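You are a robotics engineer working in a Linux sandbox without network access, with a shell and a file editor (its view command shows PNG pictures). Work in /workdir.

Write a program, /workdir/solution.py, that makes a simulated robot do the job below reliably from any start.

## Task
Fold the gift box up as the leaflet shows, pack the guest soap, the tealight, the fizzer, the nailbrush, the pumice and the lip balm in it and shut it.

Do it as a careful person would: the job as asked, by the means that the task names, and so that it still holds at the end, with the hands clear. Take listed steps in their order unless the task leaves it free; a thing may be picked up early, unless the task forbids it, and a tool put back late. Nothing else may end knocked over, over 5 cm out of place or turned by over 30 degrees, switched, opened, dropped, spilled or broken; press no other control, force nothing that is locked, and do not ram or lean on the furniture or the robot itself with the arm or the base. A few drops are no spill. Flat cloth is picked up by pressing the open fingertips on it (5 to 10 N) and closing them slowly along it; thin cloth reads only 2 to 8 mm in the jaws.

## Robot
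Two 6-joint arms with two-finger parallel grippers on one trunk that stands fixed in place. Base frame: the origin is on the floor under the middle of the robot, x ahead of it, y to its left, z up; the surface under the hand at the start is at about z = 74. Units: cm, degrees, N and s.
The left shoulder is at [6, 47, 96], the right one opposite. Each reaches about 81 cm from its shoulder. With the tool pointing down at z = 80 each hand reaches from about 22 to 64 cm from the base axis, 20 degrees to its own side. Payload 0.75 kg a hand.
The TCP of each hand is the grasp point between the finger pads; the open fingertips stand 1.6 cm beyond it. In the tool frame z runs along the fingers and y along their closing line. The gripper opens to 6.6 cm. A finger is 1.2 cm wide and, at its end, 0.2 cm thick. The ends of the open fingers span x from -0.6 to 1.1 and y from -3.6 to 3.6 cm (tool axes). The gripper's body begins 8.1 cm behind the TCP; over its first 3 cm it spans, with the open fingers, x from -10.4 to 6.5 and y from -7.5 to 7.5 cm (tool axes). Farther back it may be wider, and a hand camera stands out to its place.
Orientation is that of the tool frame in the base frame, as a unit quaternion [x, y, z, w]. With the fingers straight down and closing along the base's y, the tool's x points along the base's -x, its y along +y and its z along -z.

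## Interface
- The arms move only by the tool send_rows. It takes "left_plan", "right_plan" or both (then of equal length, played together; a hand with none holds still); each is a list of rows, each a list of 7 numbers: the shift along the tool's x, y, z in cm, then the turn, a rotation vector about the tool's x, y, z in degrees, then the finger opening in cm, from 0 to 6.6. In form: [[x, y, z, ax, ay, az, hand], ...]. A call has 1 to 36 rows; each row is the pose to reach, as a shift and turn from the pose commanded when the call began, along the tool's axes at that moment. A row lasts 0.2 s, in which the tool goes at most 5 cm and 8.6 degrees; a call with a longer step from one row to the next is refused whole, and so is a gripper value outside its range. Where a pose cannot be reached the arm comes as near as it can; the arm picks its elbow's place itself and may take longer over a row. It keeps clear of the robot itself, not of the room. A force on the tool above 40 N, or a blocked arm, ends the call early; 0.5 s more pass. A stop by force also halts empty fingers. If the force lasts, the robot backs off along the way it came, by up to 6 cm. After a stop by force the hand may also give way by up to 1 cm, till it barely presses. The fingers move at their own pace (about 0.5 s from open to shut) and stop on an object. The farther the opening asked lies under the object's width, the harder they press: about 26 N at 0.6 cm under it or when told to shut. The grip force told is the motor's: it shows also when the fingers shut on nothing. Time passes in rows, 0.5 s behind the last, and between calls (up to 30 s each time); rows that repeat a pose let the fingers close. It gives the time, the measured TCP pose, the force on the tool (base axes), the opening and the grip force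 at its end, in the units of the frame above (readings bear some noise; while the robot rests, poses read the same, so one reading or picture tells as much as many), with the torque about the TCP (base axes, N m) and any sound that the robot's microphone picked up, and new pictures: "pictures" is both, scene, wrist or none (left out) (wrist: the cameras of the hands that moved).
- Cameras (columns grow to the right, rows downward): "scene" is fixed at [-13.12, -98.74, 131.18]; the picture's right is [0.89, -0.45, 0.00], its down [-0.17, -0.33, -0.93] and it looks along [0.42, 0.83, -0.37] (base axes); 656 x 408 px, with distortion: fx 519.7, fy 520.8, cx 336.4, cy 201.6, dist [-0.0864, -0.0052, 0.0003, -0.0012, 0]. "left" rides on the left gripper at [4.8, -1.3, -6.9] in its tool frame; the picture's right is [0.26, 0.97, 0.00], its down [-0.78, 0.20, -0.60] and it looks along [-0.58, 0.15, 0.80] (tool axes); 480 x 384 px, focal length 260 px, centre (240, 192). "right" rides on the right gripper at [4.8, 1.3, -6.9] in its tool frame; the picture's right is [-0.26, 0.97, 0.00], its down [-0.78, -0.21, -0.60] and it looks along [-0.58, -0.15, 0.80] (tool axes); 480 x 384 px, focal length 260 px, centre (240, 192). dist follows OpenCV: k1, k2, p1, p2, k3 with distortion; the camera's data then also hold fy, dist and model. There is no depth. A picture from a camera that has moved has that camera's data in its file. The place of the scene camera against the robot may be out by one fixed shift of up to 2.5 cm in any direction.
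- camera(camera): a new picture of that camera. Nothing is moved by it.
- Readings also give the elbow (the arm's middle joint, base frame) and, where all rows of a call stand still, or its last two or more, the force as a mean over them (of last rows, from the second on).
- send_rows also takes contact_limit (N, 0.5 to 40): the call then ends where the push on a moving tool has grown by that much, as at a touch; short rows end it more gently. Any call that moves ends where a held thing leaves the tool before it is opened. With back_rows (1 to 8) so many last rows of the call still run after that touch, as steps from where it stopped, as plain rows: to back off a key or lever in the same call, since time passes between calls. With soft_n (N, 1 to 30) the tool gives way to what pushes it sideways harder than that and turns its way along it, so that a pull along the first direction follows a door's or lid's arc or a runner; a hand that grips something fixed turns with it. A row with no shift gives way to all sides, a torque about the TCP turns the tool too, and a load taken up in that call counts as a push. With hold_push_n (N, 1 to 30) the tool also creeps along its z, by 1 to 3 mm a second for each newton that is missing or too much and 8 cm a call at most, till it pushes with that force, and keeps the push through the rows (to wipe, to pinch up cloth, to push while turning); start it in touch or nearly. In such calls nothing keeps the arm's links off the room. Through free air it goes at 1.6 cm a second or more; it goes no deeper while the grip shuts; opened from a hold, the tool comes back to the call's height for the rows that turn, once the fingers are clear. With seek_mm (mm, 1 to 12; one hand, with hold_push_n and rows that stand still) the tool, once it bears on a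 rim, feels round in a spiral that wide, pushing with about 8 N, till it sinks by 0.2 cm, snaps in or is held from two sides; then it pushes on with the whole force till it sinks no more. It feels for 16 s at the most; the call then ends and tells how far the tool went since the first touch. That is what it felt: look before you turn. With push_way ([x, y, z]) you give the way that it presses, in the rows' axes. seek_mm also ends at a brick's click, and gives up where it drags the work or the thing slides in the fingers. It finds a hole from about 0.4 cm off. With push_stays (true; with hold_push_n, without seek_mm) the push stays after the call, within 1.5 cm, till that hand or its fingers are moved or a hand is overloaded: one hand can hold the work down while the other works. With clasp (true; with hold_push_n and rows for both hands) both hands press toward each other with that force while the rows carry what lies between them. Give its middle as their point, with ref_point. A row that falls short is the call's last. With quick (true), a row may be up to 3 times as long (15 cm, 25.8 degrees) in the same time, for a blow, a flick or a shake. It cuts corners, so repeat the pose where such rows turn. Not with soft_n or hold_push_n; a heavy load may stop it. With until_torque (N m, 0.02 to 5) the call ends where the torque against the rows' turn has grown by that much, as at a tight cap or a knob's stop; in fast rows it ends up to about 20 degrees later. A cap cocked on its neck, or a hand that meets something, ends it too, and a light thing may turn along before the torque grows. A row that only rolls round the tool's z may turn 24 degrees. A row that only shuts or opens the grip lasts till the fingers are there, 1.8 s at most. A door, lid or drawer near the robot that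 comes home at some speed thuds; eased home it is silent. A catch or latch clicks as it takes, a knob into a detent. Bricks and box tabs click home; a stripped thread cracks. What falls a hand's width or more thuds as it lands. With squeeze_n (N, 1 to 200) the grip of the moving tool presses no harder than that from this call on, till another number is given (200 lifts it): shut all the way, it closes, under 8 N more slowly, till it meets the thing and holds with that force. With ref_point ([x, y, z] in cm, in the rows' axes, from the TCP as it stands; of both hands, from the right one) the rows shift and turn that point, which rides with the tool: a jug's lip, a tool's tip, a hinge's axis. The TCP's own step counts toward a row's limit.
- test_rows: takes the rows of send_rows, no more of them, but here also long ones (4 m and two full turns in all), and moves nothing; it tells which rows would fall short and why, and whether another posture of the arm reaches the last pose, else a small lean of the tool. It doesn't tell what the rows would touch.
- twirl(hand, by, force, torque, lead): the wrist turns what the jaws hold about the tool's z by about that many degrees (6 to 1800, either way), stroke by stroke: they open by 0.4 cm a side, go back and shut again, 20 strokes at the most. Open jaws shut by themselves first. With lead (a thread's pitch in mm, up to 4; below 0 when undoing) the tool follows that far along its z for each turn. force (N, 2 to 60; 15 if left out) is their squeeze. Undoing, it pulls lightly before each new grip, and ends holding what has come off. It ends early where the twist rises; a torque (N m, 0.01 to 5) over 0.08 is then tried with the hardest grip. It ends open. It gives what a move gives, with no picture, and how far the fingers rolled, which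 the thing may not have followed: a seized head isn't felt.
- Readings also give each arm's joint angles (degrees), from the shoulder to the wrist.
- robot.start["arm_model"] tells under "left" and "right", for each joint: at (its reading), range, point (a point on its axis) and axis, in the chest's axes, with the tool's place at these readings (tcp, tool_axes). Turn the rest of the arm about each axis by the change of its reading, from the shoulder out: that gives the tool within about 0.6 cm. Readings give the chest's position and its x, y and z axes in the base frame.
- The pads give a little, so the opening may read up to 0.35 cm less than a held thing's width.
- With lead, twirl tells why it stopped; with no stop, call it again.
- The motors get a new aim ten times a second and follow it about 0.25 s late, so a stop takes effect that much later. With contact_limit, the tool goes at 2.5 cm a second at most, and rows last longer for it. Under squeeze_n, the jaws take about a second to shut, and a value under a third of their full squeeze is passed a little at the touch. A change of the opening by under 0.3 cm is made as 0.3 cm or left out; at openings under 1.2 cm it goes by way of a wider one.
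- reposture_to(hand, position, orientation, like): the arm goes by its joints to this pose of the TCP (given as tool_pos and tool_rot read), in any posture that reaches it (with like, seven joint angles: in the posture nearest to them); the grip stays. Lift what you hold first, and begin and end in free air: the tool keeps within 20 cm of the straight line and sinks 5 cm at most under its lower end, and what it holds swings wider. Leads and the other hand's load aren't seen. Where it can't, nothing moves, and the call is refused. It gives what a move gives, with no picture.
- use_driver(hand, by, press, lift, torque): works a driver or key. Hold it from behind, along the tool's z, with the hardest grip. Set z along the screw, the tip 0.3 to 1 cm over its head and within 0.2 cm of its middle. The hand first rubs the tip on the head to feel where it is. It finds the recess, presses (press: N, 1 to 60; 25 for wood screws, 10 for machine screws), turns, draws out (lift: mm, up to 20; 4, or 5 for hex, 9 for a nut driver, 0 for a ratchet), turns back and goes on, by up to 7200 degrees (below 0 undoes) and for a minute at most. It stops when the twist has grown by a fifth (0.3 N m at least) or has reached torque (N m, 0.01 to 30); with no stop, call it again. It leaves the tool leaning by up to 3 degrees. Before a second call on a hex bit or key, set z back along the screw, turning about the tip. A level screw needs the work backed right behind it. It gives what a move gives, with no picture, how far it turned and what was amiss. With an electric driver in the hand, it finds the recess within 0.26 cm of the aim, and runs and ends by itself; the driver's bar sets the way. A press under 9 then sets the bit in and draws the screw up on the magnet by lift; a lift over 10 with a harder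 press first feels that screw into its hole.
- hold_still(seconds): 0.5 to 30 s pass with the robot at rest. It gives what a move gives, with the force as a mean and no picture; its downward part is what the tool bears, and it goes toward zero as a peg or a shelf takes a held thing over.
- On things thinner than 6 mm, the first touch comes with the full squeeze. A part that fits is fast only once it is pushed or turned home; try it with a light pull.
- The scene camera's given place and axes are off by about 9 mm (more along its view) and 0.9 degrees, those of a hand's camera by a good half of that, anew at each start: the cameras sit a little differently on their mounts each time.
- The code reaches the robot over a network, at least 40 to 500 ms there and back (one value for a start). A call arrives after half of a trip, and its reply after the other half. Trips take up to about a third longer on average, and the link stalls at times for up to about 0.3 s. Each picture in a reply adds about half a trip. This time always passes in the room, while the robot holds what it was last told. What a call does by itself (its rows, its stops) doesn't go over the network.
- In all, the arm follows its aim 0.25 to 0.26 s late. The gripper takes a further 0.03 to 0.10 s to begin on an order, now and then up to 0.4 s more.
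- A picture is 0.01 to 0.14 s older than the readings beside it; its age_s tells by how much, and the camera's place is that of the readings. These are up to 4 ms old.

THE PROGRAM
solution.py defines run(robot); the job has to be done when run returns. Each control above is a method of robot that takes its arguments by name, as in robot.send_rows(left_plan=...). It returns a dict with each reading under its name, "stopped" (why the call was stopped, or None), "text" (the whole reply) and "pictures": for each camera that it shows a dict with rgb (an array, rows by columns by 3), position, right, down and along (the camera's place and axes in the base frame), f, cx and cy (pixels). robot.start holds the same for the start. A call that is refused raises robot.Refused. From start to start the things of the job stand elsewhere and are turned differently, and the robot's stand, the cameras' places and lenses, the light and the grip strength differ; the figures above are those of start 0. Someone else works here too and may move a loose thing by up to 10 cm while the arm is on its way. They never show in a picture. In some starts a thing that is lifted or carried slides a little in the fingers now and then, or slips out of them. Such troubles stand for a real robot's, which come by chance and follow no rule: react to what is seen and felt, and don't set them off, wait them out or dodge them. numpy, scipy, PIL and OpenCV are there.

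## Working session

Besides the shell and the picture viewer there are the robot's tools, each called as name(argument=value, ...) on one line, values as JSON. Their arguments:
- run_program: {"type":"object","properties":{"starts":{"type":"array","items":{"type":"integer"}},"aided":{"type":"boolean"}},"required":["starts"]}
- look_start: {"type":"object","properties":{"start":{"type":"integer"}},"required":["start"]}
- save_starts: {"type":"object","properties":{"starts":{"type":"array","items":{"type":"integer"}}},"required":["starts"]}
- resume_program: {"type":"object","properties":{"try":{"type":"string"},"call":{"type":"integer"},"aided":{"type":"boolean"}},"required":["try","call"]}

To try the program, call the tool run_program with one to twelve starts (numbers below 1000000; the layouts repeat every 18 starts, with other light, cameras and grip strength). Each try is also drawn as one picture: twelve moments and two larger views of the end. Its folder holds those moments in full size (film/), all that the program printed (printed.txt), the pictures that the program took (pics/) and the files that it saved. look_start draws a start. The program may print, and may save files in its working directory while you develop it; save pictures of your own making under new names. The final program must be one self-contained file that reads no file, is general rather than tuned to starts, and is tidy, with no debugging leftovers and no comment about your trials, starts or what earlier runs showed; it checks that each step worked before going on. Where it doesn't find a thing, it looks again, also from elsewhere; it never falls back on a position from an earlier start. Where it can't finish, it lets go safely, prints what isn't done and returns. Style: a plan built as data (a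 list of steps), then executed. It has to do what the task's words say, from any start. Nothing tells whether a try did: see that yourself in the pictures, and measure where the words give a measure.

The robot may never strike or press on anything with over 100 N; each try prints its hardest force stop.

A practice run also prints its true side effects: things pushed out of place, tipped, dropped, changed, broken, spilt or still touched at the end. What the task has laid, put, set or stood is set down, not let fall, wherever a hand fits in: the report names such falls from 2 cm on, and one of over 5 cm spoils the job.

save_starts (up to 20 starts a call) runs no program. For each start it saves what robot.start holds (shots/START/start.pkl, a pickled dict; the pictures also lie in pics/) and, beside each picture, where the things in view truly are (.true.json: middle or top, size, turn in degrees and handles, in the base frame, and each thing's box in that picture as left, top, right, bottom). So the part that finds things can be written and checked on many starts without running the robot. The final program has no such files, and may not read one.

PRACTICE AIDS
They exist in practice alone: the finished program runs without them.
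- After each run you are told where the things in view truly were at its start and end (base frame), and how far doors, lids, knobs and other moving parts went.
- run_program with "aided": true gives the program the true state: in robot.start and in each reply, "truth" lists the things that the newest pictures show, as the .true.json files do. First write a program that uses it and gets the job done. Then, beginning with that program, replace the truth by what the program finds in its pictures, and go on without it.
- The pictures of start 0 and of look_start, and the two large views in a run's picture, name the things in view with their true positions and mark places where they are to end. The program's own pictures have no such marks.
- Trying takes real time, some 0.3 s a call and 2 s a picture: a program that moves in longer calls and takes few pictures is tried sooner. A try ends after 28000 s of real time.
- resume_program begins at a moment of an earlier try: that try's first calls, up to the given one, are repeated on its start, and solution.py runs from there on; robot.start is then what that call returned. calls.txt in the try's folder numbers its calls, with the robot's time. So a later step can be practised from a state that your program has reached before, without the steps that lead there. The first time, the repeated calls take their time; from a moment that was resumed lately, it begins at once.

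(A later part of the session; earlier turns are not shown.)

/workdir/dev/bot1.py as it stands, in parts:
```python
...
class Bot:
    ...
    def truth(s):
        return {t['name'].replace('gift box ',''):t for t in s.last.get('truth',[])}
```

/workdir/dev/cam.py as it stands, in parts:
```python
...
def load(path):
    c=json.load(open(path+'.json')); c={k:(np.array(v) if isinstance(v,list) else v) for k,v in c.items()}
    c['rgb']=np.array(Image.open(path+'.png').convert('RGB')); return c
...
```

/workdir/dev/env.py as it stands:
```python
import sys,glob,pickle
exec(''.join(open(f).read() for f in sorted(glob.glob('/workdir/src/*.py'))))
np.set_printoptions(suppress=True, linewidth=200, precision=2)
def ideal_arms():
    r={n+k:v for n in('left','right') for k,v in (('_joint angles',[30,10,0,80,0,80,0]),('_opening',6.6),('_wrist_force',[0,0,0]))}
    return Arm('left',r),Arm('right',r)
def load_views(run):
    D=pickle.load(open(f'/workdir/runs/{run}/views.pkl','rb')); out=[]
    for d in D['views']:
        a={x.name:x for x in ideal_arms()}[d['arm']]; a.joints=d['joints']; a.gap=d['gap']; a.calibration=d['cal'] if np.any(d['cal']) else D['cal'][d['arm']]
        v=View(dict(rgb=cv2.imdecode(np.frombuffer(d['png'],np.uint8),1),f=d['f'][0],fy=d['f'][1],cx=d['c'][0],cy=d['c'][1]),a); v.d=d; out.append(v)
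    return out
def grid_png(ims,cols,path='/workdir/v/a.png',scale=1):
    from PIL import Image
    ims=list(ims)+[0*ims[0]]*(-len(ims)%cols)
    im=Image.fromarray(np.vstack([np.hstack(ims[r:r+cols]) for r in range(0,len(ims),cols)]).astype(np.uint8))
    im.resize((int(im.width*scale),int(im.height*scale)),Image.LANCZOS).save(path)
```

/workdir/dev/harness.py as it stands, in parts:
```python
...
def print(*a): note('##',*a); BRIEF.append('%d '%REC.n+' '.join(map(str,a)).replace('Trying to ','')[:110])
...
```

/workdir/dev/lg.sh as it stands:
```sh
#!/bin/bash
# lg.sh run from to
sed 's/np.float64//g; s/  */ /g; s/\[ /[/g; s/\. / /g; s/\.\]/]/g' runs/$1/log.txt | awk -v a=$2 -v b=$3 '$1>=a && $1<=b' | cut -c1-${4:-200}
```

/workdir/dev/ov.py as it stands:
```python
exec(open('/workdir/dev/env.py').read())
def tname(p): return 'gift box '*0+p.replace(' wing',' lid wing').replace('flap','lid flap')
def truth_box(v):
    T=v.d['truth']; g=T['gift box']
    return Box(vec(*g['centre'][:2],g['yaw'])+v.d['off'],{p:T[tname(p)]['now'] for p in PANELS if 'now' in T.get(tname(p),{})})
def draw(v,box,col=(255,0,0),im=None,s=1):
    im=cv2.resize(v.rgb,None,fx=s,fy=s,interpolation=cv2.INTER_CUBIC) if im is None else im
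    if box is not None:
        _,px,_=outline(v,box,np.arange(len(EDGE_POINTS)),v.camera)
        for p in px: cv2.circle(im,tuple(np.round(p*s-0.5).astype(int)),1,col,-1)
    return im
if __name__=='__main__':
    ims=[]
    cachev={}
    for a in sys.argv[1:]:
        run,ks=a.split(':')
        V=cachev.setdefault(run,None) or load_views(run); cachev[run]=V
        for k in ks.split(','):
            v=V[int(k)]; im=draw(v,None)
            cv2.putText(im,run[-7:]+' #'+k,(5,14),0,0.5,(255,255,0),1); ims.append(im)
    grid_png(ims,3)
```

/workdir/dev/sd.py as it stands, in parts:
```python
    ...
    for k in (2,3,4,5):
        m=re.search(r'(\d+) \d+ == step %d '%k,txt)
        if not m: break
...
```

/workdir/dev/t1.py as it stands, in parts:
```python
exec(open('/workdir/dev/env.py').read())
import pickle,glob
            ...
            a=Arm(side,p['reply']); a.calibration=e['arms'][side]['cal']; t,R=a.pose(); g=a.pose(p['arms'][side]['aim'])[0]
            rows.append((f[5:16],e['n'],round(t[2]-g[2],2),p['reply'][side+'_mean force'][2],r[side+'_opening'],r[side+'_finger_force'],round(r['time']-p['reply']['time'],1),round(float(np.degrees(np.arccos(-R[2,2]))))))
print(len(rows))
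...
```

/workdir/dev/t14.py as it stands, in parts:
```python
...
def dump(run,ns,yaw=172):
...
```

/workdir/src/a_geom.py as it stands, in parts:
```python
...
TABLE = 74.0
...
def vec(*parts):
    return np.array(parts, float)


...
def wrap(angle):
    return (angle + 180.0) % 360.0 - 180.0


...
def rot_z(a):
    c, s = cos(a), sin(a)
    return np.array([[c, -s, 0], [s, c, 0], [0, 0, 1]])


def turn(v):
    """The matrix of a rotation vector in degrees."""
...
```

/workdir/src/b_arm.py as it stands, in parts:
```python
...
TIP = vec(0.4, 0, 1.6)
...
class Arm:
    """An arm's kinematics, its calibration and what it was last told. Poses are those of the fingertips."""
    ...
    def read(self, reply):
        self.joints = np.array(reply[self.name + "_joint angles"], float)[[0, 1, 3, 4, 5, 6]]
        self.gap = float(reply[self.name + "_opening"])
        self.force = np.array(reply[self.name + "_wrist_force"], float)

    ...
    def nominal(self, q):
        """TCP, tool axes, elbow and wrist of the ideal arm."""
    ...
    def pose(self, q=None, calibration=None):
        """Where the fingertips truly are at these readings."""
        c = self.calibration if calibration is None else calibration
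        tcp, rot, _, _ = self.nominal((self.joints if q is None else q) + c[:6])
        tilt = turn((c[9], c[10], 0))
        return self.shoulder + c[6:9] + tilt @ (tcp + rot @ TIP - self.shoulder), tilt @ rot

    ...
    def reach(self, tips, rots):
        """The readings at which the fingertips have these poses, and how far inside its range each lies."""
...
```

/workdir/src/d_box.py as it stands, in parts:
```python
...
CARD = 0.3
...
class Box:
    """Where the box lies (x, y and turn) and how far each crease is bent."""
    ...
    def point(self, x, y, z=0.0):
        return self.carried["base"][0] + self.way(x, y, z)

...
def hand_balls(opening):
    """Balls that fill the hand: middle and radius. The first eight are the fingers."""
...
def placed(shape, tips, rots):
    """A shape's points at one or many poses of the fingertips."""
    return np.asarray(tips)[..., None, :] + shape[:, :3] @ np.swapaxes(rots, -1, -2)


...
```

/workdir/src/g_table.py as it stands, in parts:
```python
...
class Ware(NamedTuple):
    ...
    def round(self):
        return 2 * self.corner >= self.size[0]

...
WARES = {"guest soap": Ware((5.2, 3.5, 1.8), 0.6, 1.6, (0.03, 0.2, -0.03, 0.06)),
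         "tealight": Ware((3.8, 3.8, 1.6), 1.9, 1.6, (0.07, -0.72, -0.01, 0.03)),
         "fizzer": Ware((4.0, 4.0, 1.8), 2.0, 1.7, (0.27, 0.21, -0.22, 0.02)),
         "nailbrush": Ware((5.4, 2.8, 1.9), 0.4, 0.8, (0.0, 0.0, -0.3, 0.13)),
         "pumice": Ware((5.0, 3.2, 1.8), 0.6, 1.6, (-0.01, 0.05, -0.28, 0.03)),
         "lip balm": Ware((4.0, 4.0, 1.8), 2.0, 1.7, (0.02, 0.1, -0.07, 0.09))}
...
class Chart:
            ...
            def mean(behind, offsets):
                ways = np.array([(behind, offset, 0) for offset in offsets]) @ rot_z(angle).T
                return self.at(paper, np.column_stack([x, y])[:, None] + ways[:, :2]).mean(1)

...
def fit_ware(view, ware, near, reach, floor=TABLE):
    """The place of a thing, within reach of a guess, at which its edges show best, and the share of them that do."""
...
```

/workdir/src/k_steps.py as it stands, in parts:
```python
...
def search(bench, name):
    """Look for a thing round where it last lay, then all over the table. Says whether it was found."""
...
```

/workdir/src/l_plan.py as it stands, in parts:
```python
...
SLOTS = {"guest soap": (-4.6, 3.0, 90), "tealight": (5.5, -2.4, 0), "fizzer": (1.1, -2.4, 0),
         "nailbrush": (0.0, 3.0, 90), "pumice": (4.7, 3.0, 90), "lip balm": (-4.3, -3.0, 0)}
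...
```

```bash
cd /workdir && cat > dev/inb.py <<'E'
exec(open('/workdir/dev/env.py').read())
import pickle,glob
for f in sorted(glob.glob('runs/%s_*/views.pkl'%sys.argv[1])):
    T=pickle.load(open(f,'rb'))['views'][-1]['truth']; g=T['gift box']; R=rot_z(g['yaw'])
    print(f[5:17],' '.join('%s %s'%(n[:3],((np.array(T[n]['centre'])-g['centre'])@R).round(1)) for n in WARES).replace('  ',' '))
E
python dev/inb.py 067; dev/lg.sh 067_start87 245 350 150 | grep -v "^[0-9]* [0-9]* glance [lr]\*\? #[0-9]* \[[^]]*\] err"
```

```text
067_start86/ gue [-4.8 3.  1.1] tea [ 5.6 -2.4 1. ] fiz [ 1.5 -2.3 1.1] nai [0.4 2.5 1.1] pum [5.1 3.1 1.1] lip [-4. -3.2 1.1]
067_start87/ gue [-4.6 2.5 1.1] tea [ 5.1 -2.8 1. ] fiz [ 1. -2.6 1.1] nai [0.4 2.7 1.1] pum [4.9 2.9 1.1] lip [-4.2 -3.5 1.1]
067_start88/ gue [-4.5 2.6 1.1] tea [ 5.7 -2.7 1. ] fiz [ 1.3 -2.5 1.1] nai [0.5 3.2 1.1] pum [5.1 3.5 1.1] lip [-4.1 -3.  1.1]
067_start89/ gue [-4.6 3.8 1.1] tea [ 5.7 -2.1 1. ] fiz [ 0.8 -2.2 1.1] nai [0.1 3.1 1.1] pum [4.4 3.1 1.1] lip [-4.2 -2.9 1.1]
067_start90/ gue [-4.6 3.2 1.1] tea [ 5.5 -2.4 1. ] fiz [ 1.5 -2.5 1.1] nai [0.3 3.3 1.1] pum [5. 3. 1.1] lip [-4. -2.7 1.1]
067_start91/ gue [-4.7 2.9 1.1] tea [ 6.7 -2.7 1. ] fiz [ 1. -2.3 1.1] nai [-0.2 2.8 1.1] pum [4.6 3.2 1.1] lip [-4.5 -3.1 1.1]
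067_start92/ gue [-4.8 2.9 1.1] tea [ 5.9 -2.8 1. ] fiz [ 1.3 -2.6 1.1] nai [0.4 3.1 1.1] pum [4.8 3.4 1.1] lip [-4.5 -3.1 1.1]
067_start93/ gue [-4.1 3.3 1.1] tea [ 5.7 -2.8 1. ] fiz [ 1.4 -2.6 1.1] nai [0.3 3.2 1.1] pum [4.8 2.9 1.1] lip [-3.9 -2.8 1.1]
067_start94/ gue [-4.3 3.  1.1] tea [ 6. -2.5 1. ] fiz [ 1.5 -2.7 1.1] nai [0.4 3.3 1.1] pum [5. 2.3 1.1] lip [-4.2 -3.7 1.1]
067_start95/ gue [-4.6 2.3 1.1] tea [ 5.5 -2.5 1. ] fiz [ 1.4 -2.7 1.1] nai [0.1 3.3 1.1] pum [4.7 3.3 1.1] lip [-4.5 -3.2 1.1]
067_start96/ gue [-4.3 2.3 1.1] tea [ 5.5 -2.6 1. ] fiz [ 1.5 -2.8 1.1] nai [0.3 2.7 1.1] pum [5. 2.8 1.1] lip [-3.9 -2.8 1.1]
067_start97/ gue [-4.4 2.9 1.1] tea [ 5.1 -2.5 1. ] fiz [ 1. -2.7 1.1] nai [0.2 2.7 1.1] pum [4.5 3.4 1.1] lip [-4.6 -2.9 1.1]
245 574 glance r* #63 [(0.95)] flap=-0~5 err [0.3 0.1 -0.6] | 
247 579 miss [0.01 0.28 -0.02] F [12 7 11]
248 582 miss [0.39 0.2 0.14] F [6 14 -1]
249 586 miss [0.32 0.68 -0.04] F [3 14 -7]
251 592 glance r* #64 [(0.77)] flap=5~7 err [0.3 0 -0.5] | 
252 594 glance r* #65 [(0.94)] flap=-1~5 err [0.2 0.1 -0.6] | 
254 599 miss [0.15 -0 0.06] F [4 3 12]
255 602 miss [0.28 0.18 0.04] F [-4 8 -4]
256 606 miss [0.29 0.66 -0.07] F [3 14 -7]
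258 612 glance r* #66 [(0.78)] flap=2~7 err [0.4 0 -0.5] | 
259 614 glance r* #67 [(0.94)] flap=-1~5 err [0.2 0.1 -0.6] | 
261 618 miss [0.08 0.2 -0.05] F [12 6 10]
262 622 miss [0.27 0.16 0.1 ] F [4 12 -4]
263 626 miss [0.26 0.62 -0.13] F [0 12 -8]
265 632 glance r* #68 [(0.78)] flap=3~7 err [0.4 -0.1 -0.6] | 
266 634 glance r* #69 [(0.94)] flap=-1~5 err [0.2 0.1 -0.5] | 
268 639 miss [0.39 0.08 0.04] F [4 3 14]
269 642 miss [0.52 0.19 -0.01] F [4 14 -3]
270 646 miss [0.46 0.63 -0.21] F [2 14 -7]
272 652 glance r* #70 [(0.77)] flap=1~7 err [0.4 -0.1 -0.3] | 
273 654 glance r* #71 [(0.94)] flap=-2~5 err [0.2 0.1 -0.3] | 
274 657 ## Trying to fold the flap of the lid: the flap stays flat.
278 668 glance r* #72 [(0.76)] flap=-2~5 err [0.3 -0.3 -0.5] | BAD WT 90/80
280 675 glance l #73 [(0.94)] LS=92~2 flap=-2~5 err [0.2 0.1 -0.2] | 
284 684 glance r #74 [(1.0)] flap=-4~3 err [0.2 -0.1 -0.3] | 
284 684 prepared right q [32 32 92 13 62 25] hold [56 56 72 4 28 110]
285 686 miss [0.2 0.1 0.27] F [10 6 18]
286 688 miss [0.06 0.21 -0.06] F [1 1 13]
287 691 miss [0.38 -0.09 0.16] F [5 13 -4]
288 695 miss [0.34 0.25 -0.04] F [3 12 -9]
289 697 !! stopped in row 4 (left hand): the force on the tool passed its limit at 40 N (the readings []
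289 697 ## Trying to fold the flap of the lid: stopped in row 4 (left hand): the force on the tool passed its limit at 40 N (the readings are from aft
296 711 glance r* #75 [(0.71)] LS=95~2 err [0.3 -0.3 -0.4] | BAD WT 89/80
298 718 glance l #76 [(0.98)] flap=-0~2 err [0.4 -0.2 -0.1] | 
300 724 !! stopped in row 13 (left hand): the force on the tool passed its limit at 40 N (the reading []
300 724 ## Trying to fold the flap of the lid: stopped in row 13 (left hand): the force on the tool passed its limit at 40 N (the readings are from af
311 751 prepared right q [50 21 127 -87 27 -48] hold [54 58 73 35 24 -153]
312 753 miss [0.21 -0.14 0.26] F [19 10 28]
313 755 miss [0.2 -0.15 0.01] F [10 3 20]
314 758 miss [0.1 0.15 0.09] F [-1 11 -7]
315 762 miss [0.08 -0.04 0.51] F [5 16 -0]
317 768 glance r* #80 [(0.9)] RS=92~2 flap=14~3 err [0.4 0.1 -0.3] | LF=16
321 776 miss [0.61 -1.22 0.38] F [0 10 5]
322 777 miss [0.59 -1.07 0.24] F [4 8 5]
323 778 miss [0.53 -0.97 0.17] F [6 7 6]
324 779 miss [0.32 -0.53 0.07] F [5 6 6]
325 780 miss [0.33 -0.38 0.09] F [4 9 6]
327 786 glance r* #81 [(0.86)] flap=74~2 err [0.3 -0.2 -0.4] | LF=73
327 786 == step 9 fold the near wing of the lid
334 803 prepared right q [44 20 128 96 25 44] hold [51 60 69 36 27 -156]
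335 806 !! stopped in row 9 (right hand): the force on the tool passed its limit at 43 N (the reading []
335 806 ## Trying to fold the near wing of the lid: stopped in row 9 (right hand): the force on the tool passed its limit at 43 N (the readings are fr
342 820 shift [40.4 7.4 180.3] -> [40 12.5 200 ]
```

```bash
cd /workdir && dev/lg.sh 067_start87 228 245 130; echo; dev/lg.sh 067_start90 240 256 170; echo; dev/lg.sh 067_start90 280 320 110 | grep -v "glance"; echo; dev/lg.sh 067_start91 470 500 200; grep -h "out of reach" runs/067_*/log.txt | cut -c1-400
```

```text
233 544 glance l* #59 [(0.83)] err [0.4 0 -0.5] | RLW=1 BAD WT 89/80
234 546 glance l #60 [(0.85)] err [0.1 0.1 -0.3] | 
238 555 glance r #61 [(1.0)] err [0.2 -0.1 -0.9] | 
238 555 prepared right q [30 42 77 18 81 22] hold [56 55 75 4 27 130]
239 558 miss [0.31 -0.03 0.3 ] F [2 1 13]
240 559 miss [0.31 0.05 -0.01] F [3 2 12]
241 562 miss [0.37 0.11 0.08] F [3 12 -5]
242 566 miss [0.31 0.56 -0.01] F [1 13 -7]
244 572 glance r* #62 [(0.76)] flap=6~7 err [0.4 -0 -0.6] | BAD flap 6/0
245 574 glance r* #63 [(0.95)] flap=-0~5 err [0.3 0.1 -0.6] | 

240 637 glance l #62 [(0.89)] err [-0 0.1 0.1] | 
244 647 glance r #63 [(1.0)] err [0 -0.1 -0.1] | BAD IW 89/98
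244 647 prepared right q [34 33 94 16 70 33] hold [59 55 74 1 27 140]
245 650 miss [0.21 0.27 0.21] F [4 5 16]
246 653 miss [0.46 -0.06 -0 ] F [-1 8 -4]
247 658 miss [0.44 -0.05 0.2 ] F [2 11 -6]
249 664 glance r* #64 [(1.0)] flap=10~6 err [-0.2 -0.1 0.2] | LF=14 BAD IW 89/98
250 666 !! ['right hand out of reach, approached as far as the arm can: row 5 (row 5: the arm would meet the other arm; short by 3.4 cm and 6.0 degrees)', 'the left forea
250 666 ## Trying to fold the flap of the lid: a hand fell short of its path.
251 667 !! ['left hand out of reach, approached as far as the arm can: row 1 (row 1: the arm would meet the other arm; short by 2.1 cm and 2.0 degrees)', 'the left forear
252 668 !! ['the left forearm leant on something, up to 9 N']
256 679 glance r* #65 [(0.99)] flap=11~4 err [-0.2 0.2 0.1] | BAD WT 89/80 IW 89/98 LFE 81/90

286 763 prepared right q [59 29 98 -1 43 -44] hold [42 57 74 49 38 16]
287 766 miss [0.45 0.07 0.17] F [0 1 18]
288 769 miss [-0.13 0.8 -0.06] F [14 4 -3]
289 774 miss [-2.35 1.2 0.8 ] F [1 -1 -7]
291 780 miss [0.23 0.19 0 ] F [4 4 15]
292 784 miss [-0.22 0.7 -0.02] F [11 -0 -3]
293 788 miss [-2.44 1.55 0.7 ] F [2 0 -8]
295 794 miss [0.24 0.18 -0.03] F [4 4 15]
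296 798 miss [-0.17 0.88 -0.02] F [14 2 -4]
297 803 miss [-2.74 1.71 0.78] F [1 1 -4]
299 809 miss [0.26 0.18 -0.02] F [2 3 15]
300 812 miss [-0.12 0.72 0.04] F [17 2 -3]
301 817 miss [-2.65 1.74 0.83] F [2 1 -5]
303 823 miss [0.23 0.15 0.03] F [5 3 14]
304 826 miss [-0.16 0.81 0.01] F [15 2 -4]
305 831 miss [-2.44 1.73 0.74] F [1 1 -7]
306 834 ## Trying to fold the near wing of the lid: the right wing stays flat.
315 862 prepared right q [57 29 98 -5 47 130] hold [46 55 75 27 33 132]
316 865 miss [0.34 -0.02 0.13] F [-1 -0 17]
317 868 miss [-0.17 0.7 0.01] F [12 2 -3]
318 873 miss [-1.86 1.12 0.84] F [1 0 -6]
320 879 miss [0.28 0.1 -0.01] F [6 2 15]

477 1266 glance l* #124 [(0.93)] BW=88~2 lid=87~2 err [-0.2 -0.3 0.1] | BW=87 LBE=89 lid=87 LF=91 RBE=89 RLW=90
482 1283 glance l* #125 [(0.99)] BW=87~2 lid=88~2 err [-0.2 -0.2 -0.3] | FW=90 LFE=90 BAD WT 89/80 IW 89/98
483 1288 !! ['left hand out of reach, approached as far as the arm can: row 14 (row 14: the arm would meet the other arm; short by 0.3 cm and 0.0 degrees)']
483 1288 ## Trying to shut the lid: a hand fell short of its path.
487 1298 glance l* #126 [(0.88)] err [-0 -0 -0.1] | BAD WT 89/80 IW 89/98
491 1310 glance l* #127 [(0.95)] BW=86~2 lid=89~2 err [-0.1 -0.3 -0.5] | lid=88 RLW=88
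496 1328 glance l* #128 [(0.96)] BW=85~2 lid=95~2 err [-0.1 -0.4 -0.1] | LLW=88 lid=95 LF=84 BAD WT 89/80 IW 89/98
250 666 !!  ['right hand out of reach, approached as far as the arm can: row 5 (row 5: the arm would meet the other arm; short by 3.4 cm and 6.0 degrees)', 'the left forearm leant on something, up to 11 N']
251 667 !!  ['left hand out of reach, approached as far as the arm can: row 1 (row 1: the arm would meet the other arm; short by 2.1 cm and 2.0 degrees)', 'the left forearm leant on something, up to 10 N']
483 1288 !!  ['left hand out of reach, approached as far as the arm can: row 14 (row 14: the arm would meet the other arm; short by 0.3 cm and 0.0 degrees)']
```

```bash
cd /workdir && cat dev/pr.py | head -40; grep -h "passed its limit" runs/06[1-7]_*/log.txt | grep "##" | sed 's/.*Trying to //; s/the force on.*at//; s/(the read.*//' | sort | uniq -c
```

```text
# pr.py runs: every pry with its outcome
exec(open('/workdir/dev/env.py').read())
import re
def tname(p): return p.replace(' wing',' lid wing').replace('flap','lid flap')
tot={}
for run in sys.argv[1:]:
    lines=open(f'/workdir/runs/{run}/log.txt').read().split('\n'); Vs=pickle.load(open(f'/workdir/runs/{run}/views.pkl','rb'))['views']
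    L={e['n']:e for e in pickle.load(open(f'/workdir/runs/{run}/log.pkl','rb'))}
    first=Vs[0]['place']; plan=make_plan(Box(first)); step=None; out=''
    for k,l in enumerate(lines):
        m=re.search(r'== step (\d+)',l)
        if m: step=int(m.group(1)); out+='\n   %d:'%step if step in(0,1,4,7,8,9) else ''
        if step not in(0,1,4,7,8,9) or ' miss ' not in l: continue
        n=int(l.split()[0]); e=L[n]; plans=[v for kk,v in e['kw'].items() if kk.endswith('_plan') and v[-1][6]>6]
        if not plans or len(plans[0])<14 or ' miss ' not in lines[k-1] or int(lines[k-1].split()[0])!=n-1: continue
        if len([x for kk,x in L[n-1]['kw'].items() if kk.endswith('_plan')][0])<5 or not L[n+1]['pics']: continue
        g=lambda s:np.array(re.search(r'miss \[(.*?)\]',s).group(1).split(),float)
        panel='front wall' if step==4 else plan[step].arguments[0]
        v=[v for v in Vs if v['n']>n and 'post' in v][:2]; v=[x for x in v if tname(panel) in x['fresh']] or v
        true=v[0]['truth'].get(tname(panel),{}).get('now',np.nan); est=v[0]['post'][1][panel]
        ax=1 if step in(4,8) else 0; sg=-1 if (step==4 or side_of(panel)<0) else 1
        a,b=g(lines[k-1]),g(l)
        out+=' [%d e%+.1f z%+.1f > %+.1f z%+.1f = %.0f/%.0f]'%(n,sg*a[ax],a[2],sg*b[ax],b[2],true,est)
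        tot.setdefault(step,[]).append(true>(2.5 if step==4 else 3))
    print(run[-7:],out.replace('\n  ',' '))
print({k:'%d/%d'%(sum(v),len(v)) for k,v in tot.items()})
      2 fold the far wing of the lid: stopped in row 12 (left hand):  40 N 
      1 fold the far wing of the lid: stopped in row 3 (left hand):  40 N 
      1 fold the far wing of the lid: stopped in row 3 (left hand):  41 N 
      1 fold the flap of the lid: stopped in row 12 (left hand):  40 N 
      1 fold the flap of the lid: stopped in row 13 (left hand):  40 N 
      1 fold the flap of the lid: stopped in row 3 (right hand):  40 N 
      2 fold the flap of the lid: stopped in row 4 (left hand):  40 N 
      1 fold the near wing of the lid: stopped in row 9 (right hand):  43 N 
      1 fold up the far side: stopped in row 10 (right hand):  40 N 
      1 fold up the near side: stopped in row 1 (right hand):  40 N 
      4 fold up the near side: stopped in row 2 (right hand):  40 N 
      1 roll the front wall over and lock it: stopped in row 2 (left hand):  47 N 
      1 roll the front wall over and lock it: stopped in row 2 (right hand):  42 N 
      1 roll the front wall over and lock it: stopped in row 3 (left hand):  40 N 
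      4 roll the front wall over and lock it: stopped in row 3 (right hand):  40 N 
      1 roll the front wall over and lock it: stopped in row 3 (right hand):  44 N 
      1 roll the front wall over and lock it: stopped in row 4 (left hand):  40 N 
      1 roll the front wall over and lock it: stopped in row 4 (right hand):  40 N 
      1 roll the front wall over and lock it: stopped in row 4 (right hand):  47 N 
      1 roll the front wall over and lock it: stopped in row 4 (right hand):  48 N 
```

```bash
cd /workdir && cat > dev/aa.py <<'E'
exec(open('/workdir/dev/env.py').read())
import pickle,glob
def path(L,i,side):
    """joint rows commanded in call i"""
    e=L[i]; a=Arm(side,e['reply']); plan=e['kw'].get(side+'_plan'); end=np.array(e['reply'][side+'_joint angles'])[[0,1,3,4,5,6]]
    beg=np.array(L[i-1]['reply'][side+'_joint angles'])[[0,1,3,4,5,6]]
    if plan is None: return a,[beg]
    p,R=a.nominal(beg)[:2]; qs=[]
    for r in plan:
        Rr=R@turn(r[3:6]); qs.append(a.reach(p+R@r[:3]+Rr@TIP,Rr)[0])
    return a,[beg]+qs
def parts(a,q,op=3):
    tcp,R,el,wr=a.nominal(q); B=hand_balls(op)
    return np.column_stack([placed(B,tcp+R@TIP,R),B[:,3]]), np.linspace(el,wr,16), np.linspace(a.shoulder,el,16)
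def gaps(a,qa,b,qb):
    A,B=parts(a,qa),parts(b,qb)
    hh=(cdist(A[0][:,:3],B[0][:,:3])-A[0][:,3:]-B[0][:,3]).min()
    d1=cdist(A[0][:,:3],B[1])-A[0][:,3:]; d2=cdist(B[0][:,:3],A[1])-B[0][:,3:]; d=d1 if d1.min()<d2.min() else d2
    i,k=np.unravel_index(d.argmin(),d.shape)
    return hh,d.min(),cdist(A[1],B[1]).min(),i,k
if __name__=='__main__':
  out=[]
  for f in sorted(glob.glob('runs/%s/log.pkl'%sys.argv[1])):
    L=pickle.load(open(f,'rb'))
    for i in range(1,len(L)):
        if L[i]['call']!='send_rows' or 'left_joint angles' not in L[i-1]['reply']: continue
        (a,QA),(b,QB)=path(L,i,'left'),path(L,i,'right'); n=max(len(QA),len(QB))
        if np.linalg.norm(a.nominal(QA[0])[3]-b.nominal(QB[0])[3])>45 and np.linalg.norm(a.nominal(QA[-1])[3]-b.nominal(QB[-1])[3])>45: continue
        G=np.array([gaps(a,QA[min(k,len(QA)-1)],b,QB[min(k,len(QB)-1)]) for k in range(n)])
        t=L[i]['reply']['text']; flag=('MEET ' if 'meet the other' in t else '')+' '.join(l[4:30] for l in t.split('\n') if 'leant' in l)
        k=G[:,1].argmin()
        out.append((f[5:16],L[i]['n'],*G.min(0)[:3].round(1),int(G[k,3]),int(G[k,4]),k,n,flag))
  pickle.dump(out,open('/tmp/aa.pkl','wb'))
  for o in out:
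    if o[-1] or o[3]<6 or o[4]<10: print(*o)
E
time python dev/aa.py "067_*"
```

```text
067_start88 95 4.0 5.0 18.3 13 11 14 17 
067_start88 96 4.6 5.5 19.0 13 11 0 15 
067_start89 313 1.8 15.8 29.3 15 15 5 7 right wrist leant on somet
067_start89 314 2.2 16.3 30.1 2 15 0 23 right wrist leant on somet
067_start90 196 2.2 5.7 19.3 13 15 3 10 
067_start90 250 0.0 0.4 17.6 0 10 5 8 MEET left forearm leant on some
067_start90 251 -2.3 -1.2 14.6 15 11 14 15 MEET left forearm leant on some
067_start90 253 2.5 2.7 21.0 1 12 0 12 
067_start91 483 -3.7 3.0 6.7 18 15 16 17 MEET 
067_start94 65 -0.2 5.9 19.8 13 15 1 21 
067_start95 211 1.6 5.8 17.8 13 15 6 10 
067_start95 326 1.0 4.7 12.7 13 15 18 20 
067_start95 327 1.2 5.5 12.2 13 15 0 9 
real	0m11.519s
user	0m11.652s
sys	0m0.052s
```

```bash
cd /workdir && for r in 061 062 063 065; do python dev/aa.py "${r}_*" | awk '$3<0.5 || $4<4.6 || NF>9'; done; grep -n "apart" src/*.py; grep -n "def vantages" -A32 src/*.py | cut -d- -f3-
```

```text
061_start43 327 1.6 15.7 31.1 3 15 6 8 left wrist leant on someth
061_start43 328 2.8 16.4 32.6 1 15 0 23 left wrist leant on someth
061_start45 217 3.2 2.8 21.2 0 11 11 14 
061_start45 218 3.9 3.1 21.5 0 11 0 12 
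063_start33 238 4.2 2.9 21.3 0 11 13 16 
063_start33 239 5.2 3.7 22.2 0 11 0 14 
063_start33 291 -1.3 5.5 14.3 13 15 0 17 
063_start35 249 3.7 1.5 20.3 0 10 12 15 right forearm leant on som
063_start35 250 5.3 2.4 21.1 0 10 0 13 right forearm leant on som
063_start57 250 0.7 4.4 22.3 1 15 1 10 
065_start81 326 2.3 15.5 29.2 15 15 4 6 right wrist leant on somet
065_start81 327 2.5 16.3 30.0 15 15 0 22 right wrist leant on somet
src/d_box.py:161:def apart(tips, rots, opening, other):
src/e_view.py:145:                          apart(tips[fit], rots[fit], WIDE_OPEN, other) - 1], 0) > 3]
src/g_survey.py:129:        apart = np.linalg.norm((q[:, None] - np.array(chosen)) / vec(12, 12, 20, 18, 14, 70), axis=2).min(1)
src/g_survey.py:130:        chosen.append(q[apart.argmax()])
src/j_work.py:40:            free = np.min([*room(tips, rots, opening, blocks), apart(tips, rots, opening, self.hands.other(arm))], 0)
src/e_view.py:133:def vantages(arm, other, targets, blocks, ranges):
    """Free postures from which an arm's camera looks down at some targets, its places, and the targets it sees."""
    place, axes = arm.mount()
    sight = np.concatenate([LOOKS @ axes @ unit((0, v, 1)) for v in (-0.45, 0.0)])
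    steep = sight[:, 2] < -0.8
    rots = np.concatenate([np.concatenate([LOOKS, LOOKS])[steep]] * len(ranges))
    eyes = np.concatenate([targets.mean(0) - sight[steep] * reach for reach in ranges])
    tips = eyes - rots @ place
    q, margin = arm.reach(tips, rots)
    fit = np.flatnonzero((margin > 8) & (np.abs(q[:, 3]) < 80))
    if len(fit):
        fit = fit[np.min([*room(tips[fit], rots[fit], WIDE_OPEN, blocks),
                          apart(tips[fit], rots[fit], WIDE_OPEN, other) - 1], 0) > 3]
    seen = in_sight(eyes[fit], rots[fit] @ axes, targets)
    ways = targets - eyes[fit, None]
    balls = hand_balls(other.opening)
    for middle, radius in zip(placed(balls, *other.pose()), balls[:, 3]):
        offset = (middle - eyes[fit])[:, None]
        share = np.clip(np.sum(offset * ways, -1) / np.sum(ways ** 2, -1), 0, 1)
        seen &= np.linalg.norm(offset - share[..., None] * ways, axis=-1) > radius + 0.5
    return q[fit], eyes[fit], seen
```

```bash
cd /workdir && for f in runs/06[1-7]_*/log.txt; do n=$(sed -n '/== step 17/,$p' $f | grep -E "glance .\* " | sed 's/.*\] \(BW=[0-9]*\)~[0-9]* \(lid=[0-9]*\).*/\1,\2/' | grep "^BW" | tr '\n' ' '); [ -n "$n" ] && echo "${f:5:11} $n"; done; grep -n "tips\b.*catch\|catch" -r src/*.py | head; sed -n '/== step 17/,$p' runs/067_start91/log.txt | cut -c1-160 | sed 's/np.float64//g'
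```

```text
061_start34 BW=87,lid=91 BW=86,lid=96 
061_start39 BW=86,lid=91 BW=88,lid=93 BW=88,lid=90 BW=86,lid=92 
061_start40 BW=86,lid=92 
061_start42 BW=90,lid=90 
061_start47 BW=86,lid=94 
063_start33 BW=86,lid=92 BW=88,lid=93 BW=88,lid=90 
063_start35 BW=88,lid=92 
063_start37 BW=90,lid=89 
063_start41 BW=90,lid=88 BW=82,lid=96 
063_start44 BW=87,lid=92 
063_start46 BW=89,lid=89 BW=85,lid=94 
063_start50 BW=90,lid=90 
063_start52 BW=89,lid=89 BW=88,lid=93 BW=88,lid=90 
063_start57 BW=87,lid=92 
063_start58 BW=86,lid=93 
063_start61 BW=86,lid=91 BW=87,lid=93 
065_start75 BW=88,lid=90 
065_start76 BW=87,lid=96 
065_start78 BW=87,lid=88 BW=88,lid=86 BW=87,lid=86 BW=88,lid=86 BW=84,lid=89 BW=82,lid=97 
065_start82 BW=86,lid=93 
065_start84 BW=91,lid=88 
066_start77 BW=89,lid=90 
067_start86 BW=89,lid=91 
067_start88 BW=89,lid=89 
067_start89 BW=89,lid=91 
067_start90 BW=89,lid=90 
067_start91 BW=88,lid=87 BW=87,lid=88 BW=86,lid=89 BW=85,lid=95 
067_start92 BW=87,lid=92 
067_start93 BW=87,lid=92 
067_start94 BW=86,lid=94 
067_start95 BW=86,lid=94 
067_start96 BW=88,lid=93 BW=89,lid=90 
067_start97 BW=88,lid=90 
src/i_folds.py:267:    """Shut fingers press the lid home, lightly, so that their tips do not catch in the card."""
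src/k_steps.py:180:    """Raise the front wall and turn its inner half down; where that catches on the ears, ease off and come again."""
src/k_steps.py:193:    raise Failed("the inner wall catches on the ears")
459 1216 == step 17 shut the lid
460 1220 glance r #122 [(0.92)]  err [-0.2 -0.   0.2] |  BAD WT 89/80 IW 89/98
464 1227 glance l #123 [(0.98)]  err [-0.1 -0.2  1.4] | FW=91 LFE=91 BAD WT 89/80 IW 89/98
464 1227 prepared left q [  9.  14. 106.  49.  70. 127.] hold [42. 42. 88. 39. 49. 27.]
477 1266 glance l* #124 [(0.93)] BW=88~2 lid=87~2 err [-0.2 -0.3  0.1] | BW=87 LBE=89 lid=87 LF=91 RBE=89 RLW=90
482 1283 glance l* #125 [(0.99)] BW=87~2 lid=88~2 err [-0.2 -0.2 -0.3] | FW=90 LFE=90 BAD WT 89/80 IW 89/98
483 1288 !!  ['left hand out of reach, approached as far as the arm can: row 14 (row 14: the arm would meet the other arm; short by 0.3 cm and 0.0 degrees)']
483 1288 ## Trying to shut the lid: a hand fell short of its path.
487 1298 glance l* #126 [(0.88)]  err [-0.  -0.  -0.1] |  BAD WT 89/80 IW 89/98
491 1310 glance l* #127 [(0.95)] BW=86~2 lid=89~2 err [-0.1 -0.3 -0.5] | lid=88 RLW=88
496 1328 glance l* #128 [(0.96)] BW=85~2 lid=95~2 err [-0.1 -0.4 -0.1] | LLW=88 lid=95 LF=84 BAD WT 89/80 IW 89/98
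```

```bash
cd /workdir && cat > dev/pat.py <<'E'
exec(open('/workdir/dev/env.py').read())
import pickle,glob,re
for f in sorted(glob.glob('runs/%s/log.pkl'%sys.argv[1])):
    txt=open(f.replace('log.pkl','log.txt')).read(); m=re.search(r'(\d+) \d+ == step 17',txt)
    if not m: continue
    n0=int(m.group(1)); L=pickle.load(open(f,'rb')); Vs=pickle.load(open(f.replace('log.pkl','views.pkl'),'rb'))['views']
    out=''
    for i,e in enumerate(L[:-2]):
        if e['n']<n0+10 or e['call']!='send_rows': continue
        sides=[s for s in('left','right') if s+'_plan' in e['kw']]
        if len(sides)!=1: continue
        s=sides[0]; pl=e['kw'][s+'_plan']
        if not(len(pl)>=3 and pl[-1]==pl[-2]==pl[-3] and pl[-1][6]==0): continue
        v=[v for v in Vs if v['n']>e['n'] and 'post' in v and 'lid' in v['fresh']]
        if not v: continue
        v=v[0]; g=v['truth']['gift box']; box=Box(vec(*g['centre'][:2],g['yaw'])+v['off'])
        a=Arm(s,e['reply']); a.calibration=e['arms'][s]['cal']; p,R=a.pose(); x,y,z=(p-box.point(0,7.3,4.84))@rot_z(box.place[2])
        out+=' [%d %s x%.1f y%.1f z%.1f F%.0f ->%.0f]'%(e['n'],s[0],x,y,z,e['reply'][s+'_mean force'][2],v['truth']['lid']['now'])
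    print(f[5:16],out)
E
python dev/pat.py "06[357]_*"
```

```text
063_start33  [450 r x0.1 y-8.1 z0.1 F8 ->95] [455 r x0.0 y-8.9 z0.3 F12 ->95]
063_start35  [415 l x0.1 y-8.5 z0.3 F9 ->95]
063_start37  [427 l x-0.5 y-8.3 z0.1 F9 ->95]
063_start41  [424 r x0.0 y-8.5 z0.6 F10 ->94] [429 l x0.3 y-9.4 z0.5 F15 ->95]
063_start44  [455 r x-0.1 y-8.7 z-0.1 F8 ->95]
063_start46  [390 r x0.3 y-8.6 z0.2 F10 ->95] [395 r x0.2 y-9.0 z0.4 F13 ->95]
063_start50  [424 r x0.3 y-8.6 z0.4 F9 ->95]
063_start52  [434 r x0.2 y-8.4 z0.1 F8 ->95] [439 r x0.1 y-9.0 z0.2 F13 ->95]
063_start57  [423 r x0.1 y-8.3 z0.5 F8 ->95]
063_start58  [451 r x-0.1 y-8.5 z0.3 F8 ->95]
063_start61  [427 r x1.1 y-8.1 z0.2 F9 ->95] [432 r x0.2 y-9.0 z0.2 F10 ->95]
065_start74  [458 r x0.4 y-8.0 z0.2 F9 ->95]
065_start75  [489 r x0.2 y-8.5 z0.3 F9 ->95]Traceback (most recent call last):
  File "/workdir/dev/pat.py", line 6, in <module>
    n0=int(m.group(1)); L=pickle.load(open(f,'rb')); Vs=pickle.load(open(f.replace('log.pkl','views.pkl'),'rb'))['views']
                                                                    ~~~~^^^^^^^^^^^^^^^^^^^^^^^^^^^^^^^^^^^^^^^
FileNotFoundError: [Errno 2] No such file or directory: 'runs/065_start76/views.pkl'
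```

```bash
cd /workdir && python dev/pat.py "065_start78"; python dev/pat.py "067_*"; ls runs/06[3-7]_*/views.pkl | wc -l; ls -d runs/06[3-7]_* | wc -l; du -sh runs
```

```text
065_start78  [443 r x0.3 y-8.5 z1.2 F18 ->88] [448 r x0.0 y-9.3 z1.5 F22 ->88] [452 r x-0.1 y-9.5 z1.6 F22 ->88] [458 r x-0.1 y-9.4 z1.6 F23 ->88] [462 r x0.1 y-9.5 z1.5 F21 ->87] [468 r x-0.1 y-9.2 z0.3 F10 ->95]
067_start86  [443 r x0.3 y-8.8 z0.3 F8 ->95]
067_start87  [505 r x0.1 y-8.6 z0.1 F9 ->95]
067_start88  [457 r x0.5 y-8.4 z0.1 F9 ->95]
067_start89  [419 l x0.5 y-8.9 z-0.0 F7 ->95]
067_start90  [484 r x0.5 y-8.0 z0.2 F9 ->95]
067_start91  [474 l x-0.2 y-8.8 z1.5 F18 ->87] [479 r x-0.2 y-8.9 z1.5 F19 ->87] [489 l x-0.1 y-8.9 z1.5 F19 ->88] [493 r x-0.2 y-9.5 z0.3 F11 ->95]
067_start92  [410 r x0.3 y-8.7 z0.2 F7 ->95]
067_start93  [444 r x-0.2 y-8.8 z0.6 F10 ->95]
067_start94  [486 r x0.1 y-9.0 z0.3 F7 ->95]
067_start95  [439 r x-0.2 y-8.9 z0.6 F10 ->95]
067_start96  [420 r x0.1 y-9.1 z0.2 F10 ->95]
067_start97  [465 r x0.5 y-8.9 z0.4 F8 ->95]
34
49
2.2G	runs
```

```bash
cd /workdir && sed -n '1,60p' src/d_box.py | grep -n "Panel\|PANELS\|CARD\|wing\|flap\|side" | head -40; cat > dev/slot.py <<'E'
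exec(open('/workdir/dev/env.py').read())
import pickle,glob,re
rows=[]
for f in sorted(glob.glob('runs/%s/views.pkl'%sys.argv[1])):
    run=f.split('/')[1]; txt=open(f.replace('views.pkl','log.txt')).read()
    if 'DROP' in txt or '== step 17' not in txt: continue
    V=load_views(run)
    for k,name in enumerate(SLOTS):
        m=re.search(r'(\d+) \d+ == step %d '%(12+k),txt)
        if not m: continue
        idx=[i for i,v in enumerate(V) if v.d['n']==int(m.group(1)) and 'post' in v.d]
        if not idx: continue
        v=V[idx[-1]]; T=v.d['truth']; g=T['gift box']; R=rot_z(g['yaw'])
        true=((np.array(T[name]['centre'])-g['centre'])@R)[:2]
        box=Box(*v.d['post'][:2]); place,share=fit_ware(v,WARES[name],box.point(*SLOTS[name][:2]),2.0,TABLE+CARD)
        est=(wrap(place-box.place)@rot_z(box.place[2]))
        rows.append((run,name,idx[-1],true-SLOTS[name][:2],est[:2]-true,share))
pickle.dump(rows,open('/tmp/slot.pkl','wb'))
for name in SLOTS:
    e=np.array([r[3] for r in rows if r[1]==name]); d=np.array([r[4] for r in rows if r[1]==name]); s=np.array([r[5] for r in rows if r[1]==name])
    print(name,len(e),'place err mean',e.mean(0).round(2),'sd',e.std(0).round(2),'min',e.min(0).round(1),'max',e.max(0).round(1),'| fit err med',np.median(np.hypot(*d.T)).round(2),'max',np.hypot(*d.T).max().round(1),'share min',s.min().round(2))
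for r in rows:
    if np.hypot(*r[3])>0.85 or np.hypot(*r[4])>0.6: print(r[0],r[1],r[2],'off',r[3].round(1),'fit err',r[4].round(1),round(r[5],2))
E
time python dev/slot.py "06[1-7]_*"
```

```text
5:CARD = 0.3
8:class Panel:
14:        self.corners = np.array([(x, y, CARD / 2) for x, y in corners])
29:    """A panel across the box's middle, from its corners on one side."""
31:    return Panel(parent, (-first[0], first[1]), *corners, *((-x, y) for x, y in reversed(others)))
35:    """A panel on each side of the box, from its corners on the right."""
36:    return {side + " " + name: Panel(parent.replace("its", side), *((sign * x, y) for x, y in corners))
37:            for side, sign in (("right", 1), ("left", -1))}
40:PANELS = {"base": whole(None, (9.15, -7.4), (9.15, 7.42)),
45:          **pair("side", "base", (9.15, -7.07), (9.15, 7.07), (13.89, 7.07), (13.89, -7.07)),
46:          **pair("front ear", "its side", (9.35, -7.07), (13.7, -7.07), (13.7, -11), (12.8, -12.99), (9.35, -12.99)),
47:          **pair("back ear", "its side", (9.35, 7.07), (13.7, 7.07), (13.7, 10.4), (12.7, 12.35), (9.35, 12.35)),
50:          **pair("wing", "lid", (8.72, 12.4), (8.72, 25.22), (12.62, 23.62), (12.62, 16.85), (11.65, 15.03),
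52:          "flap": whole("lid", (8.2, 25.9), (7.12, 29.8))}
57:    return [panel] + [name for child in PANELS if PANELS[child].parent == panel for name in family(child)]
guest soap 29 place err mean [ 0.14 -0.1 ] sd [0.19 0.32] min [-0.2 -0.7] max [0.6 0.5] | fit err med 0.15 max 0.4 share min 1.0
tealight 29 place err mean [0.09 0.04] sd [0.23 0.2 ] min [-0.5 -0.4] max [0.6 0.5] | fit err med 0.11 max 0.3 share min 0.66
fizzer 29 place err mean [ 0.18 -0.03] sd [0.22 0.18] min [-0.3 -0.5] max [0.8 0.4] | fit err med 0.1 max 0.2 share min 0.92
nailbrush 29 place err mean [0.19 0.06] sd [0.19 0.25] min [-0.4 -0.4] max [0.5 0.6] | fit err med 0.11 max 0.5 share min 0.78
pumice 29 place err mean [0.12 0.04] sd [0.23 0.27] min [-0.5 -0.4] max [0.4 0.8] | fit err med 0.14 max 0.3 share min 0.94
lip balm 30 place err mean [0.15 0.06] sd [0.29 0.2 ] min [-0.4 -0.5] max [0.6 0.4] | fit err med 0.16 max 0.4 share min 0.59
063_start35 pumice 98 off [-0.5  0.8] fit err [-0.1 -0. ] 1.0
real	0m47.722s
user	0m46.390s
sys	0m1.432s
```

```bash
cd /workdir && cat > dev/t1.py <<'E'
import pickle,glob,re,sys,numpy as np
exec(open('/workdir/dev/env.py').read())
for f in sorted(glob.glob('runs/06[1-7]_*/views.pkl')):
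    run=f.split('/')[1]; txt=open(f.replace('views.pkl','log.txt')).read()
    if 'DROP' in txt or '== step 17' not in txt: continue
    Vs=pickle.load(open(f,'rb'))['views']; last={}; steps=[(int(a),int(b)) for a,b in re.findall(r'(\d+) \d+ == step (\d+)',txt)]
    for i,v in enumerate(Vs):
        T=v['truth']; g=T.get('gift box')
        if 'gift box' not in v['fresh']: continue
        for name in SLOTS:
            if name in v['fresh']:
                p=((np.array(T[name]['centre'])-g['centre'])@rot_z(g['yaw']))
                if abs(p[0])<9 and abs(p[1])<7.4 and p[2]<2.5:
                    if name in last and np.hypot(*(p-last[name])[:2])>0.45: print(run,'#',i,'call',v['n'],'step',max(s for n,s in steps if n<v['n']),name,last[name].round(1),'->',p.round(1))
                    last[name]=p
E
python dev/t1.py
```

```text
061_start43 # 113 call 402 step 16 tealight [ 5.7 -2.6  1. ] -> [ 6.3 -2.5  1. ]
061_start43 # 113 call 402 step 16 fizzer [ 1.2 -2.7  1.1] -> [ 1.9 -3.   1.1]
067_start89 # 81 call 344 step 12 guest soap [-4.6  3.2  1.1] -> [-4.6  3.7  1.1]
067_start91 # 108 call 428 step 13 tealight [ 5.4 -2.2  1. ] -> [ 7.1 -2.4  1. ]
```

```bash
cd /workdir && dev/lg.sh 067_start91 405 432 150; dev/lg.sh 061_start43 390 403 150; python dev/ov.py 067_start91:104,105,106,107,108 061_start43:113; cat > dev/t1.py <<'E'
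exec(open('/workdir/dev/env.py').read())
import pickle
for run,ns in(('067_start91',range(421,429)),('061_start43',range(397,403))):
  L=pickle.load(open('runs/%s/log.pkl'%run,'rb')); Vs=pickle.load(open('runs/%s/views.pkl'%run,'rb'))['views']
  v=[v for v in Vs if v['n']>=ns[-1]][0]; g=v['truth']['gift box']; box=Box(vec(*g['centre'][:2],g['yaw'])+v['off']); B=rot_z(box.place[2])
  for e in L:
    if e['n'] in ns:
        r=e['reply']; kw=e['kw']; side='right' if 'right_plan' in kw else 'left'
        a=Arm(side,r); a.calibration=e['arms'][side]['cal']; p,R=a.pose()
        print(e['n'],side,len(kw[side+'_plan']),'tip',((p-box.point(0,0))@B).round(1),'goal',((a.pose(e['arms'][side]['aim'])[0]-box.point(0,0))@B).round(1),'z',(R[:,2]@B).round(2),'y',(R[:,1]@B).round(2),'F',(a.force@B).round(),'gap',a.gap)
E
python dev/t1.py
```

```text
406 1080 glance l #101 [(0.95)] err [-0.2 -0 -0 ] | BW=40 BAD WT 90/80 IW 89/98
407 1083 gap 3.64 of 3.8
410 1088 glance l #102 [(0.89)] err [-0.3 -0 0.1] | BAD WT 90/80 IW 89/98
410 1088 == step 13 pack the fizzer
410 1088 shift [37 7.3 -0.5] -> [38.5 2.5 -10 ]
411 1092 glance l #104 [(0.78)] err [-0 -0 0.3] | BAD WT 90/80 IW 89/98
418 1105 glance l* #105 [(0.9)] err [0 -0.1 0.4] | 
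419 1110 sight #106 fizzer True [36.33 26.67 0 ] [36.5 26.8 -119.6]
422 1120 gap 3.87 of 4.0
424 1129 glance l #107 [(0.86)] err [-0.1 -0.1 0.2] | BAD WT 90/80 IW 89/98
425 1132 gap 3.85 of 4.0
428 1137 glance l #108 [(0.83)] err [-0.2 -0.1 0.2] | BAD WT 90/80 IW 89/98
428 1137 == step 14 pack the nailbrush
430 1144 sight #110 nailbrush True [55.8 -49.8 77.5] [55.9 -49.4 -101.6]
392 1002 glance r #109 [(0.98)] err [0.2 0.2 -0.2] | BW=37 BAD WT 89/80 IW 89/99
392 1002 == step 16 pack the lip balm
393 1007 sight #111 lip balm True [27.8 -30.2 0 ] [27.8 -30.2 52.7] [(1.2)]
396 1014 gap 3.86 of 4.0
398 1022 glance r #112 [(0.84)] err [0.1 -0 0 ] | BAD WT 89/80 IW 89/99
399 1025 gap 3.86 of 4.0
402 1030 glance r #113 [(0.75)] err [0 -0.2 -0 ] | BAD WT 89/80 IW 89/99
402 1030 == step 17 shut the lid
403 1032 spy box [37.7 -7.3 -179.3] l [-3.4 -39 34.5] F[-2 -0 0] r [-3.2 23.3 34.9] F[-1 -1 -1]
421 left 8 tip [-6.3 23.5  0.6] goal [-6.2 23.4  0.5] z [-0.18 -0.25 -0.95] y [-0.82  0.58  0.  ] F [-4.  2.  9.] gap 6.53
422 left 8 tip [-6.3 23.4  0.6] goal [-6.2 23.4  0.5] z [-0.18 -0.26 -0.95] y [-0.82  0.58  0.  ] F [-4.  2.  9.] gap 3.87
423 left 5 tip [-6.1 23.5  8.7] goal [-6.2 23.4  8.6] z [-0.18 -0.25 -0.95] y [-0.82  0.58 -0.  ] F [-1. -0. -6.] gap 3.87
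424 left 32 tip [ 1.2 -2.5  9. ] goal [ 1.3 -2.5  8.9] z [ 0.09 -0.3  -0.95] y [-0.97 -0.26 -0.01] F [-9.  9.  2.] gap 3.85
425 left 11 tip [ 1.1 -2.6  1. ] goal [ 1.  -2.4  0.5] z [ 0.08 -0.3  -0.95] y [-0.96 -0.27  0.  ] F [-1.  2.  9.] gap 3.85
426 left 4 tip [ 1.  -2.6  0.8] goal [ 1.1 -2.5  0.8] z [ 0.08 -0.3  -0.95] y [-0.96 -0.26  0.  ] F [ 2. -2. -1.] gap 4.46
427 left 6 tip [ 1.1 -2.6  8.8] goal [ 1.1 -2.5  8.9] z [ 0.08 -0.29 -0.95] y [-0.97 -0.26  0.  ] F [ 1. -0. -6.] gap 4.46
428 left 4 tip [ 1.2 -2.7  9.1] goal [ 1.1 -2.5  8.9] z [ 0.09 -0.3  -0.95] y [-0.96 -0.27 -0.  ] F [ 6. -5. -4.] gap 6.55
397 right 5 tip [10.1 22.8  8.8] goal [10.2 22.8  8.7] z [ 0.11 -0.44 -0.89] y [-0.97 -0.25  0.01] F [ 1.  1. -6.] gap 3.86
398 right 28 tip [-4.5 -3.3  8.9] goal [-4.4 -3.   9. ] z [-0.12 -0.43 -0.89] y [-0.97  0.26  0.01] F [7. 8. 2.] gap 3.86
399 right 11 tip [-4.1 -3.1  1.2] goal [-4.2 -2.8  0.6] z [-0.12 -0.45 -0.89] y [-0.97  0.26  0.  ] F [5. 5. 8.] gap 3.86
400 right 4 tip [-4.1 -3.1  1.1] goal [-4.3 -2.9  0.9] z [-0.12 -0.45 -0.89] y [-0.97  0.26  0.01] F [-1.  0. -0.] gap 4.46
401 right 6 tip [-4.  -3.1  9. ] goal [-4.3 -2.9  9. ] z [-0.11 -0.44 -0.89] y [-0.97  0.26 -0.  ] F [ 0.  0. -5.] gap 4.46
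402 right 4 tip [-4.2 -3.1  9.1] goal [-4.3 -2.9  9. ] z [-0.12 -0.44 -0.89] y [-0.96  0.26  0.  ] F [-3. -1. -4.] gap 6.56
```

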